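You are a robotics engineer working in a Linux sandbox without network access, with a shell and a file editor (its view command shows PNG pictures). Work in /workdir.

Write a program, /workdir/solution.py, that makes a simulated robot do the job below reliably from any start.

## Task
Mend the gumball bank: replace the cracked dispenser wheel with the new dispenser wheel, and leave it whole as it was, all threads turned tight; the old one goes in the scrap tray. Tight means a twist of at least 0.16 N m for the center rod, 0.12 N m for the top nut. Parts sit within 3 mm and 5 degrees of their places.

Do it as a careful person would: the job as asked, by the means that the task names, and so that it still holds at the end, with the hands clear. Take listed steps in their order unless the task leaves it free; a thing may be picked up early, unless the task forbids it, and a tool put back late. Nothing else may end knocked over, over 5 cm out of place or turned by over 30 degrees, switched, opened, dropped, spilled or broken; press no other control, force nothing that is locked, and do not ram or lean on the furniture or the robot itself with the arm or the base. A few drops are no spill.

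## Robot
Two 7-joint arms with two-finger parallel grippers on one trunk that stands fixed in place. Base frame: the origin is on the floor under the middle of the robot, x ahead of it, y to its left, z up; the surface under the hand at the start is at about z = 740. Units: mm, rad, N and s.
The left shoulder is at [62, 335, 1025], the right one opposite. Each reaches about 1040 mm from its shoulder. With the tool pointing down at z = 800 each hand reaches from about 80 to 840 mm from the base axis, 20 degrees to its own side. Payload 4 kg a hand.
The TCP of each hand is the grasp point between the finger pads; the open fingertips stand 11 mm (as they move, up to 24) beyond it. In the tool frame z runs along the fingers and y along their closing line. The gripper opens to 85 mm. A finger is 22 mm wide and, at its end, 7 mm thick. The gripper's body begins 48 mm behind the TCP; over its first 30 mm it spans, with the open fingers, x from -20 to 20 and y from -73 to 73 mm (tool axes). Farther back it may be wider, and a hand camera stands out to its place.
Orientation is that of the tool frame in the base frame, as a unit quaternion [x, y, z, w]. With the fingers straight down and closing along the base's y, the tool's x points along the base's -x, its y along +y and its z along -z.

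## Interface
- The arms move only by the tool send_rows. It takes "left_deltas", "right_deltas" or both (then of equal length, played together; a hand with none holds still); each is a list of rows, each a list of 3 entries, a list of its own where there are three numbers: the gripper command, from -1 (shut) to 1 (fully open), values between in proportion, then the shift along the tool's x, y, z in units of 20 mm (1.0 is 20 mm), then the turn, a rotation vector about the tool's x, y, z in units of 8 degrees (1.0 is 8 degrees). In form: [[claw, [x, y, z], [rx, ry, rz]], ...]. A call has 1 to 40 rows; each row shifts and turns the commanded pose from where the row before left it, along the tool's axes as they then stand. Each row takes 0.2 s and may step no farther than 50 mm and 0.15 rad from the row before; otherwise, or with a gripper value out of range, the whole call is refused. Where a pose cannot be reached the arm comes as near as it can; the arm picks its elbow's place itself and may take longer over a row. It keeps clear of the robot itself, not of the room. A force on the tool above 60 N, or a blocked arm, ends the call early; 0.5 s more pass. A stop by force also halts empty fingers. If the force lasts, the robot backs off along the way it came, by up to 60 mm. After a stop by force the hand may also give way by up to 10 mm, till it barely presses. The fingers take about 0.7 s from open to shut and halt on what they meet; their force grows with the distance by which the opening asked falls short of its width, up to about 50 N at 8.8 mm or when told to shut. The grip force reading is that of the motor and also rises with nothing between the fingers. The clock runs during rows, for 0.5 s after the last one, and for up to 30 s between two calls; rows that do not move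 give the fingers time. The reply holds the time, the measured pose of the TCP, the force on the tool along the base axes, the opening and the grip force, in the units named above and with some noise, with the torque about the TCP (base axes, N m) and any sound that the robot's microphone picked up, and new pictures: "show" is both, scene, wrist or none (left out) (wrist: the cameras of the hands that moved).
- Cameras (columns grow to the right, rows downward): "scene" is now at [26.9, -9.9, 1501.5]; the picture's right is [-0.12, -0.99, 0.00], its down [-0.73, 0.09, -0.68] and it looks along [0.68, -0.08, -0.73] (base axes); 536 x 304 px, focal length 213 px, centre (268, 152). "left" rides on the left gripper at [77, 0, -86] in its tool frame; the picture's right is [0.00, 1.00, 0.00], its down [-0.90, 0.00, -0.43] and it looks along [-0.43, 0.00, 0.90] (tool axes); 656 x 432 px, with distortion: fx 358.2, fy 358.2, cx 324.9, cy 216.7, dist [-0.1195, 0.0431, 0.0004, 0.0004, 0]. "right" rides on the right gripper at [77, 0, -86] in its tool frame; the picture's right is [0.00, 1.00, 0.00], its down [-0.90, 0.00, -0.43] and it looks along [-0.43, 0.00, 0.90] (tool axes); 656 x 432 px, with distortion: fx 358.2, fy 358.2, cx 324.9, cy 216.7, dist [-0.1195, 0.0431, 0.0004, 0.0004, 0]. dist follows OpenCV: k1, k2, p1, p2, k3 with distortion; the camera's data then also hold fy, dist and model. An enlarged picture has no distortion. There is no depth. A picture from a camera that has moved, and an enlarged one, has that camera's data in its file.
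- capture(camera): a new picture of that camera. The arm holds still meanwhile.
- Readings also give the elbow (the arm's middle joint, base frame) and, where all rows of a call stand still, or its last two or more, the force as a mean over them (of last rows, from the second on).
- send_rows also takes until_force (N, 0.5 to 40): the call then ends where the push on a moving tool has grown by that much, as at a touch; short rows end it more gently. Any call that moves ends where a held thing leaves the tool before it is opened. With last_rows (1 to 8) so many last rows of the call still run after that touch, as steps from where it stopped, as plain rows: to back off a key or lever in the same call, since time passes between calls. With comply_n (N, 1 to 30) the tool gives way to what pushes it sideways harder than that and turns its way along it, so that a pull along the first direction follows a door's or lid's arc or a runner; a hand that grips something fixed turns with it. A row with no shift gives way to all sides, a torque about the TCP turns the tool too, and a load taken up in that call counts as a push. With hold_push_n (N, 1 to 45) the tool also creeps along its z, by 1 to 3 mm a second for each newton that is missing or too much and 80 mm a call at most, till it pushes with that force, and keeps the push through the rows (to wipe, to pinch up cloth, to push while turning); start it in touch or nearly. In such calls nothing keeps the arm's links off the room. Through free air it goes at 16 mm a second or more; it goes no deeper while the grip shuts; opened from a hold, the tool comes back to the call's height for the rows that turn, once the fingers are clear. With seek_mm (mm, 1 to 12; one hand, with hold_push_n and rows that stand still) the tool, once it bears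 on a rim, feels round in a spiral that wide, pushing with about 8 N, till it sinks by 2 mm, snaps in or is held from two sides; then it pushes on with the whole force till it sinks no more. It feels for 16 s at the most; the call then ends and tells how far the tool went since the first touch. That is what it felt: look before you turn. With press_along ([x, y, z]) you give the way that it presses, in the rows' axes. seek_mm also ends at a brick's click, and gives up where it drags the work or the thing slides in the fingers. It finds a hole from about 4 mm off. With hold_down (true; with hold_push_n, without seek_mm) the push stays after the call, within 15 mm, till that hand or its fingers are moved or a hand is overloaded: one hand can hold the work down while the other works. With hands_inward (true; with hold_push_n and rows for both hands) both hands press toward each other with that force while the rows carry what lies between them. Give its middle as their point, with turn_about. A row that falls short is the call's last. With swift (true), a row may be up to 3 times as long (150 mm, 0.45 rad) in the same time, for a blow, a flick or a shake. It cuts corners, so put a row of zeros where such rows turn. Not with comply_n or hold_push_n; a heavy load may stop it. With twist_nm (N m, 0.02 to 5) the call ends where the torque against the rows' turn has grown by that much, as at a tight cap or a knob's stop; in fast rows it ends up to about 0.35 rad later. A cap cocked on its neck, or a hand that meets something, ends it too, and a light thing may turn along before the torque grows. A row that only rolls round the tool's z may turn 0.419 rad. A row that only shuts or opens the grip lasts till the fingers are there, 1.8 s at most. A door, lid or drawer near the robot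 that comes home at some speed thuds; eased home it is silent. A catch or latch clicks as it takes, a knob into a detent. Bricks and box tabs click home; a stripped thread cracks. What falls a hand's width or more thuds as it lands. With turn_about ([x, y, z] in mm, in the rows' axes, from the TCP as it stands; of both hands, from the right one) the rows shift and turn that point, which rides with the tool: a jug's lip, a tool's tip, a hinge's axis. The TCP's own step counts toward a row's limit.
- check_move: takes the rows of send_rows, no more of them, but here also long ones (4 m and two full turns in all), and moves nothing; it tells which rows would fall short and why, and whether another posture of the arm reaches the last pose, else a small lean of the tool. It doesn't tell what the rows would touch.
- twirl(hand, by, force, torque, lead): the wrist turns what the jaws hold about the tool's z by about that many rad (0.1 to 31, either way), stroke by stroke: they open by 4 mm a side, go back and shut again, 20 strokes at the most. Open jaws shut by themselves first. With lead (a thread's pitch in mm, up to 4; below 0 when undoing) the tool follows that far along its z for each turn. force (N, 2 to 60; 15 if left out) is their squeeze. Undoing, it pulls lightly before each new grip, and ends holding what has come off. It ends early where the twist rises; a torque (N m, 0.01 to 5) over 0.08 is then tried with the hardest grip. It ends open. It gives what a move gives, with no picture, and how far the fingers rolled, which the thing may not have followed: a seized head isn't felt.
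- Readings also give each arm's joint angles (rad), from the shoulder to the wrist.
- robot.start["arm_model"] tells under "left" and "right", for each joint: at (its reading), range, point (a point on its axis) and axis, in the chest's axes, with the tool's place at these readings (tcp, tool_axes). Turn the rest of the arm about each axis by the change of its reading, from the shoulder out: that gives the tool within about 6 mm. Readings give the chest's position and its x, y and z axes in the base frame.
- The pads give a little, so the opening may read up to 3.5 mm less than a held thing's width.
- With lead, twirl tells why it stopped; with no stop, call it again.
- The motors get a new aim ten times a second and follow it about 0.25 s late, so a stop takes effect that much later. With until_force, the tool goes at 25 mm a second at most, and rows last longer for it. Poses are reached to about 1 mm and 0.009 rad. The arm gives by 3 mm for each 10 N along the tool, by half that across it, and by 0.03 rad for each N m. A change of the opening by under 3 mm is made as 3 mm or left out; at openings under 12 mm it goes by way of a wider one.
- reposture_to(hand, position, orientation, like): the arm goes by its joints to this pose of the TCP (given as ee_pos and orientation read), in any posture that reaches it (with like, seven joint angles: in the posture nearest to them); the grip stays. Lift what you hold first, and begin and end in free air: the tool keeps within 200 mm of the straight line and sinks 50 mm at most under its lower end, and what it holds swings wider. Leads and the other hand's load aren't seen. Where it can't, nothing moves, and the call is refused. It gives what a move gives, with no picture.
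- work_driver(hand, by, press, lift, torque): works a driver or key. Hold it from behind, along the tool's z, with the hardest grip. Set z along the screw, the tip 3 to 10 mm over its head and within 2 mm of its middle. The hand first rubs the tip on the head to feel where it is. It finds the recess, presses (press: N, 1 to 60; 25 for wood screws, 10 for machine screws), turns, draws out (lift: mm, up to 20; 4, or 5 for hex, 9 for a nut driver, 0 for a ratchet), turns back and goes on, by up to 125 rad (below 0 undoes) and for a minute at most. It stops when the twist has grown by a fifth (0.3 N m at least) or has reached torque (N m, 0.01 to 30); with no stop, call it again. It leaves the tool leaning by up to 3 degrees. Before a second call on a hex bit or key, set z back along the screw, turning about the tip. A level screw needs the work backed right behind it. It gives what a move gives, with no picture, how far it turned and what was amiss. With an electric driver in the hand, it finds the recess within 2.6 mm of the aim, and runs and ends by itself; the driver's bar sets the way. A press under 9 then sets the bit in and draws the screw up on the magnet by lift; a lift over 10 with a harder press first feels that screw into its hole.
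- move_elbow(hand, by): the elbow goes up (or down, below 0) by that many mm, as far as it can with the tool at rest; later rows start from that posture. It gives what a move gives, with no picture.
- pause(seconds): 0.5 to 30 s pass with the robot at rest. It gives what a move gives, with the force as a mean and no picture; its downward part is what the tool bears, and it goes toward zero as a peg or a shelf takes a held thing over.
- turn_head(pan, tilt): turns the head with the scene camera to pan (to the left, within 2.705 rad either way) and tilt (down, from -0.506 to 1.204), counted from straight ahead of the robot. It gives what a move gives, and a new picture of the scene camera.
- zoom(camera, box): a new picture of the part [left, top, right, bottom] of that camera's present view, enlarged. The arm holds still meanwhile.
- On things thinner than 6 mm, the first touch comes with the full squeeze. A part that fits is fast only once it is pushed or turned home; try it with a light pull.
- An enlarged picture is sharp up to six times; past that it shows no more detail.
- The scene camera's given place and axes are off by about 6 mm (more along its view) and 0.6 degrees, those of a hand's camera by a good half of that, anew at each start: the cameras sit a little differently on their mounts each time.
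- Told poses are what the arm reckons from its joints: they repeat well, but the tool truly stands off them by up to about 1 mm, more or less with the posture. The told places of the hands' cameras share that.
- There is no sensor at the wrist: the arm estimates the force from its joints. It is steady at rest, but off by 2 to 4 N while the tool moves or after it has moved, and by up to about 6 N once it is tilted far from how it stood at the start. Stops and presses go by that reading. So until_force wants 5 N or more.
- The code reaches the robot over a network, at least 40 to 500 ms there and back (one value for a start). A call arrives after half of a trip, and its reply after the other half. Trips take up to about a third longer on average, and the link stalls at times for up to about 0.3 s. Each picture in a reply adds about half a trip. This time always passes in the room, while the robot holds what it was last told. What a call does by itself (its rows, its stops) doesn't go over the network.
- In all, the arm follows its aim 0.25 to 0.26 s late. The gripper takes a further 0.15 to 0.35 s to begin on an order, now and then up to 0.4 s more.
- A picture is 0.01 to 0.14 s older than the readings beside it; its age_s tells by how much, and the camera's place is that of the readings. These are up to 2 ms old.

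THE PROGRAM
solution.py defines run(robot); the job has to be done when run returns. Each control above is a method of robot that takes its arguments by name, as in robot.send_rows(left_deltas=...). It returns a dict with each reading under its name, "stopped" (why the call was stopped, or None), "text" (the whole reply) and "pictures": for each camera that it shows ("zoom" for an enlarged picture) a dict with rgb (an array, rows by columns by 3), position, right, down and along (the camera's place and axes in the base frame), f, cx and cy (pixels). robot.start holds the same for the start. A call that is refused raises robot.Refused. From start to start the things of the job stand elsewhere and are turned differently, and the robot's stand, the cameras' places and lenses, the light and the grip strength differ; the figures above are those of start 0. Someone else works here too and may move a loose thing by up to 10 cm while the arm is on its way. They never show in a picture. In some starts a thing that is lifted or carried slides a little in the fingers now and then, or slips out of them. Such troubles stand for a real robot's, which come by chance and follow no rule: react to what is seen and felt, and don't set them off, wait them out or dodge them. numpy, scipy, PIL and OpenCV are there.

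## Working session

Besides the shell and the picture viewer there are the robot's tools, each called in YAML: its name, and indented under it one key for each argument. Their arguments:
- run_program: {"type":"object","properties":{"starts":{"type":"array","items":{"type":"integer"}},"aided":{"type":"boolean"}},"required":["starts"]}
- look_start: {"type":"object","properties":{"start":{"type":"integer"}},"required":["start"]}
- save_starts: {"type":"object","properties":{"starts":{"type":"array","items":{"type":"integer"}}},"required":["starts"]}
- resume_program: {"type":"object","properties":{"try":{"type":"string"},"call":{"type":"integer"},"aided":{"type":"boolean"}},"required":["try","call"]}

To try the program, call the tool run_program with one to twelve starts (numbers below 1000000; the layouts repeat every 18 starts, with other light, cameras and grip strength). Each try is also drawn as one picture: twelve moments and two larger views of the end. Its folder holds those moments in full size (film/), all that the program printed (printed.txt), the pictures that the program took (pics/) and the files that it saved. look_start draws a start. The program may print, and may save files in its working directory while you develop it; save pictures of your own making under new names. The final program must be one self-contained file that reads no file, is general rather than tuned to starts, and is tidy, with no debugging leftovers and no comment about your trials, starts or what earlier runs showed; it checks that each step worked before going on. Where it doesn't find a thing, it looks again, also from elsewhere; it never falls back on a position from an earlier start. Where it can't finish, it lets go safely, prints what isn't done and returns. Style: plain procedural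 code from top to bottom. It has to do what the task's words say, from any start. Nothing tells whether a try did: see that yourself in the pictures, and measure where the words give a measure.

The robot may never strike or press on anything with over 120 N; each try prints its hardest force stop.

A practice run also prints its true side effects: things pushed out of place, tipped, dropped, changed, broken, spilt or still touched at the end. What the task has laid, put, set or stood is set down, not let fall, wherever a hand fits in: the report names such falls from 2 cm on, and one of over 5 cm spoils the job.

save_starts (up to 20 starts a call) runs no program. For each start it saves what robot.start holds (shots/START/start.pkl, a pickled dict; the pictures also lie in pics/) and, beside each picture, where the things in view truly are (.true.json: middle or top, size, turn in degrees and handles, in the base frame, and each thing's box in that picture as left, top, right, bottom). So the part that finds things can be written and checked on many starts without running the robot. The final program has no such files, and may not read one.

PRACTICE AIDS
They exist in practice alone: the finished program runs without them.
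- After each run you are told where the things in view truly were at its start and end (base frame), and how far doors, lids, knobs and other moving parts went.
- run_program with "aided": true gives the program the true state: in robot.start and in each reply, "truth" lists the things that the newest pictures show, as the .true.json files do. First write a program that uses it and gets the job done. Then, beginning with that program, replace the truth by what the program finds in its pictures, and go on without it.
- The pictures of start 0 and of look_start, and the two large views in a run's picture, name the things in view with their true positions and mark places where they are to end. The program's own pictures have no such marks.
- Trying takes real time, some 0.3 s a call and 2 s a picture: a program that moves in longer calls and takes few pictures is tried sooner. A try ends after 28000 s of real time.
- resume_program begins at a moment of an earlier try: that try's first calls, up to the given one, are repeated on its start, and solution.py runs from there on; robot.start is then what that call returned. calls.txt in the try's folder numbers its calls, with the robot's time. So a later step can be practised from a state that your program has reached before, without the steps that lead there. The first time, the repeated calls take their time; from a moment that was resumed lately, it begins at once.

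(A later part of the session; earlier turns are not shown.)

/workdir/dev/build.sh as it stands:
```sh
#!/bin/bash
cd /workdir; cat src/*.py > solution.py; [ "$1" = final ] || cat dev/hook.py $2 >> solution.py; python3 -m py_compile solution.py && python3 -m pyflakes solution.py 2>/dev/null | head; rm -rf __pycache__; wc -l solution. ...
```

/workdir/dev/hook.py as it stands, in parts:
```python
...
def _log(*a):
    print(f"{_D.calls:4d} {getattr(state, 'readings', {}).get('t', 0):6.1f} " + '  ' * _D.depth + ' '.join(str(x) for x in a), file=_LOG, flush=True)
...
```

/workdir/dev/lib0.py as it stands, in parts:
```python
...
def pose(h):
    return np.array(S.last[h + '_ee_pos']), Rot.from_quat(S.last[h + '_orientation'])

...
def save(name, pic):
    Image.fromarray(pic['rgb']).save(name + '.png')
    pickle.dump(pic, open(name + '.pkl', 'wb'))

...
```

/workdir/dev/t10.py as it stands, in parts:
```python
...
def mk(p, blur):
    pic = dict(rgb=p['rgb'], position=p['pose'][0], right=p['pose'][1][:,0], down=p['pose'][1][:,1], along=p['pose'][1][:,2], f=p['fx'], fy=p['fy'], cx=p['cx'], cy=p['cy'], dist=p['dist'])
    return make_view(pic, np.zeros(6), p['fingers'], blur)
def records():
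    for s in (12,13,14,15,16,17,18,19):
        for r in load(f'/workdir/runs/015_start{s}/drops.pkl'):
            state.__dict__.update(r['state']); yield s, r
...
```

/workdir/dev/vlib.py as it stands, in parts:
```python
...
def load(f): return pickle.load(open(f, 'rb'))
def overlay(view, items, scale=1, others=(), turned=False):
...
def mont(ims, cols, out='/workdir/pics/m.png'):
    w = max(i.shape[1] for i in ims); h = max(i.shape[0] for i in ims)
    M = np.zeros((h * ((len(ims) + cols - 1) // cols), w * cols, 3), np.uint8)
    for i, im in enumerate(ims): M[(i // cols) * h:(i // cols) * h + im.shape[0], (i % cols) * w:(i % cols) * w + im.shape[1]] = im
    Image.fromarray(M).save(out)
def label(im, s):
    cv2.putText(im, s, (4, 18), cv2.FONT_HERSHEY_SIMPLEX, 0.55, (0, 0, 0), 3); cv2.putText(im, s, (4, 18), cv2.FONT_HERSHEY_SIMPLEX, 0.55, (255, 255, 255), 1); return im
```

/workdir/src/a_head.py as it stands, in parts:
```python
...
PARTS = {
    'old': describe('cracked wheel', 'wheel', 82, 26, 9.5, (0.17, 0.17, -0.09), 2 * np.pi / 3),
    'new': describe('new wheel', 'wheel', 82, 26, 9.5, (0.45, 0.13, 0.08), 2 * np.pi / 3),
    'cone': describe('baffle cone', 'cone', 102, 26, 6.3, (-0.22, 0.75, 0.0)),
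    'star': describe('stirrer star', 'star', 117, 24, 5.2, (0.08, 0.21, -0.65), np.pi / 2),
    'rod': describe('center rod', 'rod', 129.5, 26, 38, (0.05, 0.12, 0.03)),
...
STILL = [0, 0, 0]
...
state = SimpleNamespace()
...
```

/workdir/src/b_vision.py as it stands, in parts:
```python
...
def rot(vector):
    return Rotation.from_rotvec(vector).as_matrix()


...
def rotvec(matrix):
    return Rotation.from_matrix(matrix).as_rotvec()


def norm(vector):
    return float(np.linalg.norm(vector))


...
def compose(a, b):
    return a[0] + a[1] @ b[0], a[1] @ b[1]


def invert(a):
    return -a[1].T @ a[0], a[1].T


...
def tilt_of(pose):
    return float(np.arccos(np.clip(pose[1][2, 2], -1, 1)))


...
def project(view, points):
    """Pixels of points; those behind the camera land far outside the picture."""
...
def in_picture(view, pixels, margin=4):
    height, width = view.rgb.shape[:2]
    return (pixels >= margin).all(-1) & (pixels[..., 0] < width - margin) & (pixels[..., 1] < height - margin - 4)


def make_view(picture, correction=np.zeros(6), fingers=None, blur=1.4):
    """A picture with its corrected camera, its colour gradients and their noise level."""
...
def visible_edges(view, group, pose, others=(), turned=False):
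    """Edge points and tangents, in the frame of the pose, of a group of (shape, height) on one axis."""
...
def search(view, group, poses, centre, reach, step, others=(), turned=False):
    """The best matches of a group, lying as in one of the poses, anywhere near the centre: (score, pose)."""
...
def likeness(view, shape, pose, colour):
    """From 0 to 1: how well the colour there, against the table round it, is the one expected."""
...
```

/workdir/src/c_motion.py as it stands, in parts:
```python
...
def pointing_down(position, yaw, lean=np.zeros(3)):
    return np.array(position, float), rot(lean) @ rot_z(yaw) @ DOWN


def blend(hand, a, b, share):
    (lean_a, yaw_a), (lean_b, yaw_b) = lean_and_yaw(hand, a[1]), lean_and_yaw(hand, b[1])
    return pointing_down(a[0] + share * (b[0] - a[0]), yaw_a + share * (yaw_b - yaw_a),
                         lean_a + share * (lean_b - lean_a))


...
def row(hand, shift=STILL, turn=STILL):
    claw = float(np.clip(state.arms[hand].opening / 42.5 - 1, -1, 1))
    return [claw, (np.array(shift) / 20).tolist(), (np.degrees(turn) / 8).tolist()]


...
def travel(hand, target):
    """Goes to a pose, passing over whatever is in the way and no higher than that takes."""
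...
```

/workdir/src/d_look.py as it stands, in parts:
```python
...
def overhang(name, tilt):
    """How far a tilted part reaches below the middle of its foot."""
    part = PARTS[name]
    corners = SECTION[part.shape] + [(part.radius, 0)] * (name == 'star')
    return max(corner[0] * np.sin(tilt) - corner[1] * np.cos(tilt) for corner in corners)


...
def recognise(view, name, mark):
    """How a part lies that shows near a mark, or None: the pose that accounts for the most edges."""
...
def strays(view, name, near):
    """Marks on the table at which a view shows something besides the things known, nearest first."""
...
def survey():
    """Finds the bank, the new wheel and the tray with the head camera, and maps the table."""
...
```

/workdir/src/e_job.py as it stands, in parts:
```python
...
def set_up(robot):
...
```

```bash
cd /workdir && cat > dev/t11.py <<'EOF'
exec(open('/workdir/dev/t10.py').read().split("if __name__")[0])
_mp = match_part
def match_part(view, name, pose, freedom, others=(), reach=8):
    p, sh = _mp(view, name, pose, freedom, others, reach)
    if reach == 0:
        n = len(visible_edges(view, [(PARTS[name].shape, 0)], p, others, True)[0])
        LOG.append((round((sh-.5)*n), round(np.degrees(tilt_of(p))), round(sh,2), round(state.table + overhang(name, tilt_of(p)) - p[0][2],1), round(likeness(view, PARTS[name].shape, p, PARTS[name].colour),2)))
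    return p, sh
for s, r in records():
    t, name = r['truth'], r['name']
    if t is None: continue
    c = np.array(t['centre'])
    if sys.argv[1] == 'wide':
        v = mk(r['wide'], 1.0); m = strays(v, name, r['spot'])
        eye = v.pose[0]; foot = eye + (c - eye) * (eye[2] - state.table) / (eye[2] - c[2])
        d = [round(norm(x - foot)) for x in m]
        if not d or d[0] > 10: print(s, name, np.round(c[:2] - r['spot']), d, bool(in_picture(v, project(v, c))))
        continue
    for key in ('far', 'near'):
        if key not in r: continue
        LOG = []; p = recognise(mk(r[key], 1.4), name, c + [5, -6, 0]); LOG.sort(reverse=True)
        best = LOG[0]; second = [l for l in LOG if abs(l[1] - best[1]) > 45][0]
        if p is None or best[4] < 0.3 or second[0] > 0.75 * best[0]: print(s, name, key, t['tilt'], p is not None, best, second)
EOF
(python3 dev/t11.py wide > /tmp/a.txt 2>&1 &  python3 dev/t11.py z > /tmp/b.txt 2>&1; wait); cat /tmp/a.txt; echo; sed 's/np.float64//g' /tmp/b.txt
```

```text
12 collar [ 16. 134.] [249] False
12 globe [-5. -4.] [] True
12 rod [  3. -90.] [16, 380] True
13 nut [  93. -213.] [335, 415] True
13 globe [ -1. -34.] [140, 350] True
13 rod [-187.   25.] [21, 182] True
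14 lid [ -1. 100.] [14] True
14 globe [ 0. -1.] [118, 159, 162, 430] True
14 rod [-306. -256.] [] True
14 cone [  7. -83.] [16, 214, 321] True
15 collar [ -2. 139.] [] False
15 globe [0. 1.] [58] True
16 globe [0. 9.] [300, 421] True
17 nut [-120.  155.] [] False
18 collar [ 9. 76.] [11, 339] True
18 globe [-199.   68.] [84, 449] True
18 rod [ -16. -195.] [344, 14, 305, 249, 226] True
19 globe [1. 0.] [54] True
19 rod [-101. -137.] [34, 161] True

12 globe near 0 False (-23, 17, 0.42, (-0.1), 0.98) (-27, 161, 0.34, (-0.4), 0.98)
12 rod far 90 False (0, 91, 0.5, (-2.9), 0.94) (-13, 178, 0.41, (0.2), 0.87)
13 rod near 90 False (-23, 91, 0.4, (2.9), 0.84) (-28, 160, 0.24, (-2.5), 0.75)
15 nut far 180 True (34, 179, 0.95, (3.2), 0.55) (32, 3, 1.0, (7.1), 0.58)
15 nut near 180 True (39, 177, 0.96, (1.1), 0.96) (32, 3, 0.97, (-3.1), 0.95)
15 rod far 90 False (-11, 164, 0.4, (2.9), 0.73) (-11, 91, 0.45, (0.3), 0.97)
15 star far 180 True (54, 177, 0.89, (2.5), 0.89) (43, 16, 0.86, (7.0), 0.88)
18 nut far 180 True (39, 179, 0.96, (0.5), 0.95) (32, 0, 0.97, (-3.3), 0.94)
18 nut near 180 True (41, 177, 0.99, (1.1), 0.93) (33, 1, 1.0, (-3.5), 0.92)
19 nut near 0 True (34, 1, 1.0, (0.5), 0.98) (29, 179, 0.84, (5.1), 0.97)
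```

```bash
cd /workdir && cat > dev/x_reach.py <<'EOF'

# ======== development scenario: reach of leaning poses ========
def _scenario(robot):
    set_up(robot); survey(); hand = 'right'
    travel(hand, pointing_down([450, -300, 1000], -np.pi / 2))
    arm = state.arms[hand]; shown = 0
    np.save('room.npy', state.room)
    for lean in (-0.7, 1.22):
        for x, y in ((330, 50), (330, -200), (330, -450), (450, 100), (450, -200), (450, -450), (600, -300), (600, -500), (720, -350)):
            s = ''
            for yaw in range(30, -331, -30):
                target = np.array([x, y, 770.0]), pointing_down(STILL, np.radians(yaw))[1] @ rot([0, lean, 0])
                poses = [blend(hand, arm.aim, target, share) for share in np.linspace(0, 1, 9)[1:]]
                rows, here = [], arm.aim
                for p in poses:
                    d = compose(invert(here), p); rows.append(row(hand, d[0], rotvec(d[1]))); here = p
                r = robot.check_move(right_deltas=rows)
                t = r['text']
                if shown < 2 and (shown == 0) == ('short' not in t or 'no row' in t.lower()): print({k: v for k, v in r.items() if k != 'pictures'}); shown += 1
                _log('CM', lean, x, y, yaw, t.replace('\n', '|')[:400])
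_run = _scenario
EOF
dev/build.sh dev dev/x_reach.py
```

```text
1496 solution.py
```

run_program:
  starts: [4]

```text
start 4: the program ran to its end; ended at 54 s after 239 calls; force stops 0; side effects: none; picture: runs/016_start4/film.png
truly, at the start (base frame, mm): new dispenser wheel middle [665.0, -183.0, 750.0], turned 139.0 degrees; baffle cone middle [625.0, 0.0, 849.0], turned -90.0 degrees; stirrer star middle [625.0, 0.0, 863.0], turned -90.0 degrees; clear globe middle [625.0, 0.0, 884.0], turned -90.0 degrees; neck collar middle [625.0, 0.0, 937.0], turned -90.0 degrees; domed lid middle [625.0, 0.0, 949.0], turned -90.0 degrees; center rod middle [625.0, 0.0, 918.0], turned -90.0 degrees; top nut middle [625.0, 0.0, 967.0], turned -90.0 degrees; cracked dispenser wheel middle [625.0, 0.0, 832.0], turned -90.0 degrees; scrap top [624.0, 316.0, 744.0], turned -87.0 degrees
truly, at the end (base frame, mm): new dispenser wheel middle [665.0, -183.0, 750.0], turned 139.0 degrees; baffle cone middle [625.0, 0.0, 849.0], turned -90.0 degrees; stirrer star middle [625.0, 0.0, 863.0], turned -90.0 degrees; clear globe middle [625.0, 0.0, 884.0], turned -90.0 degrees; neck collar middle [625.0, 0.0, 937.0], turned -90.0 degrees; domed lid middle [625.0, 0.0, 949.0], turned -90.0 degrees; center rod middle [625.0, 0.0, 918.0], turned -90.0 degrees; top nut middle [625.0, 0.0, 967.0], turned -90.0 degrees; cracked dispenser wheel middle [625.0, 0.0, 832.0], turned -90.0 degrees; scrap top [624.0, 316.0, 744.0], turned -87.0 degrees; gumball bank stand middle [624.0, 0.0, 810.0], turned -90.0 degrees
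{'stopped': None, 'text': 'every row is in reach', 'every row is in reach': ''}
{'stopped': None, 'text': 'right hand would fall short: row 5, 6, 7, 8 (row 5: joint 4, 7 at its end (1 is at the shoulder); short by 4.0 mm and 0.035 rad; no clear posture reaches the last pose from here; it does with the tool turned by [-0.262, 0.454, 0.0] rad about the base axes)', 'right hand would fall short': 'row 5, 6, 7, 8 (row 5: joint 4, 7 at its end (1 is at the shoulder); short by 4.0 mm and 0.035 rad; no clear posture reaches the last pose from here; it does with the tool turned by [-0.262, 0.454, 0.0] rad about the base axes)'}
```

```bash
cd /workdir && python3 - <<'EOF'
import re, collections, numpy as np
rows = collections.OrderedDict()
for l in open('runs/016_start4/log.txt'):
    m = re.search(r'CM (\S+) (\S+) (\S+) (\S+) (.*)', l)
    if not m: continue
    t = m.group(5)
    if 'every row' in t: c = '  .  '
    else:
        j = re.search(r'joint ([\d, ]+) at', t); last = '8' in t.split('(')[0]
        c = (('j' + j.group(1).replace(', ', '')) if j else ('self' if 'itself' in t or 'own' in t else 'far')) + ('' if last else '~')
    rows.setdefault(m.groups()[:3], []).append(c.center(5))
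print(' ' * 18, ' '.join(str(y).center(5) for y in range(30, -331, -30)))
for k, v in rows.items(): print(' '.join(k).ljust(18), ' '.join(v))
r = np.load('runs/016_start4/room.npy'); i = np.argwhere(r > 0) * 5 + (0, -900); print(i.min(0), i.max(0))
EOF
grep -h CM runs/016_start4/log.txt | grep -v "every row" | grep -v joint | head -2 | cut -c1-300
```

```text
                     30    0    -30   -60   -90   -120  -150  -180  -210  -240  -270  -300  -330
-0.7 330 50          .     .     .     .     .     .     .     .     .     .     .     .     .  
-0.7 330 -200       j47    j4    .     .     .     .     .     .     .     .     .     j4   j47 
-0.7 330 -450        .     j4    j4    j4    .     .     .     .     .     .     .     .     .  
-0.7 450 100         .     .     .     .     j6    j6    j6    .     .     .     .     .     .  
-0.7 450 -200       j47    .     .     .     .     .     .     .     .     .     .     .    j47 
-0.7 450 -450        .     j4    j4    .     .     .     .     .     .     .     .     .     .  
-0.7 600 -300        .     .     .     .     .     .     .     j6    .     .     .     .     .  
-0.7 600 -500        j7    .     .     .     .     .     .     j6    j6    .     .     .     j7 
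-0.7 720 -350        .     .     .     .     .     j4    j6    j6    j6    j4    .     .     .  
1.22 330 50          j6    .     .     .     .    j47    j4    .     .     .     j6    j6    j6 
1.22 330 -200        .     .     .     .     .    j47    j4    j4   far    .     .     .     .  
1.22 330 -450        .     .     .     .     .     .    j4~    j4    j4    j4    .     .     .  
1.22 450 100         j6    j6    .     .     .     .     .     .     .     j6    j6    j6    j6 
1.22 450 -200       j67    j6    .     .     .     .    j47    j4    .     .     .     .    j67 
1.22 450 -450       j67   j67    j6    .     .     .     .     j4    j4    .     .     .    j67 
1.22 600 -300        j6    j6    j6    .     .     .     .     .     .     .     .     j6    j6 
1.22 600 -500       j67    j6    j6    j6    .     .     .     .     .     .     .     .    j67 
1.22 720 -350        j6    j6    j6    j6    j4    .     .     .     .     .     .     j6    j6 
[ 240 -735] [1140  720]
 144   21.8 CM 1.22 330 -200 -210 right hand would fall short: row 7, 8 (row 7: the arm would meet the robot's body; short by 16.0 mm and 0.14 rad; another posture of the arm reaches the last pose)
```

```bash
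cd /workdir && cat > dev/fitlib.py <<'EOF'
exec(open('/workdir/dev/vlib.py').read())
def run_fits(run):
    files = [f for f in sorted(glob.glob(f'/workdir/runs/{run}/pics/*.png'), key=lambda f: int(os.path.basename(f).split('_')[0])) if not os.path.basename(f).startswith('000')]
    for f in load(f'/workdir/runs/{run}/fits.pkl'):
        f['file'] = files[f['pic'] - 1] if f['pic'] else None
        yield f
def view_of(f, blur=1.4):
    p = f['view']; rgb = np.array(Image.open(f['file']).convert('RGB'))
    pic = dict(rgb=rgb, position=p['pose'][0], right=p['pose'][1][:,0], down=p['pose'][1][:,1], along=p['pose'][1][:,2], f=p['fx'], fy=p['fy'], cx=p['cx'], cy=p['cy'], dist=p['dist'])
    return make_view(pic, np.zeros(6), p['fingers'], blur)
EOF
python3 - <<'EOF'
exec(open('dev/fitlib.py').read())
ims=[]
for s in (0,2,6):
    seen=set()
    for f in run_fits(f'014_start{s}'):
        if f['args'][0][0][0]=='tray' and f['pic'] not in seen and len(seen)<2:
            seen.add(f['pic']); v=view_of(f,1.0); ims.append(label(overlay(v,[([('tray',0)],f['out'][0])]),f"{s} q={f['out'][1]:.2f}"))
mont([cv2.resize(i,None,fx=.7,fy=.7,interpolation=cv2.INTER_AREA) for i in ims],3)
EOF
```

```text
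(no output)
```

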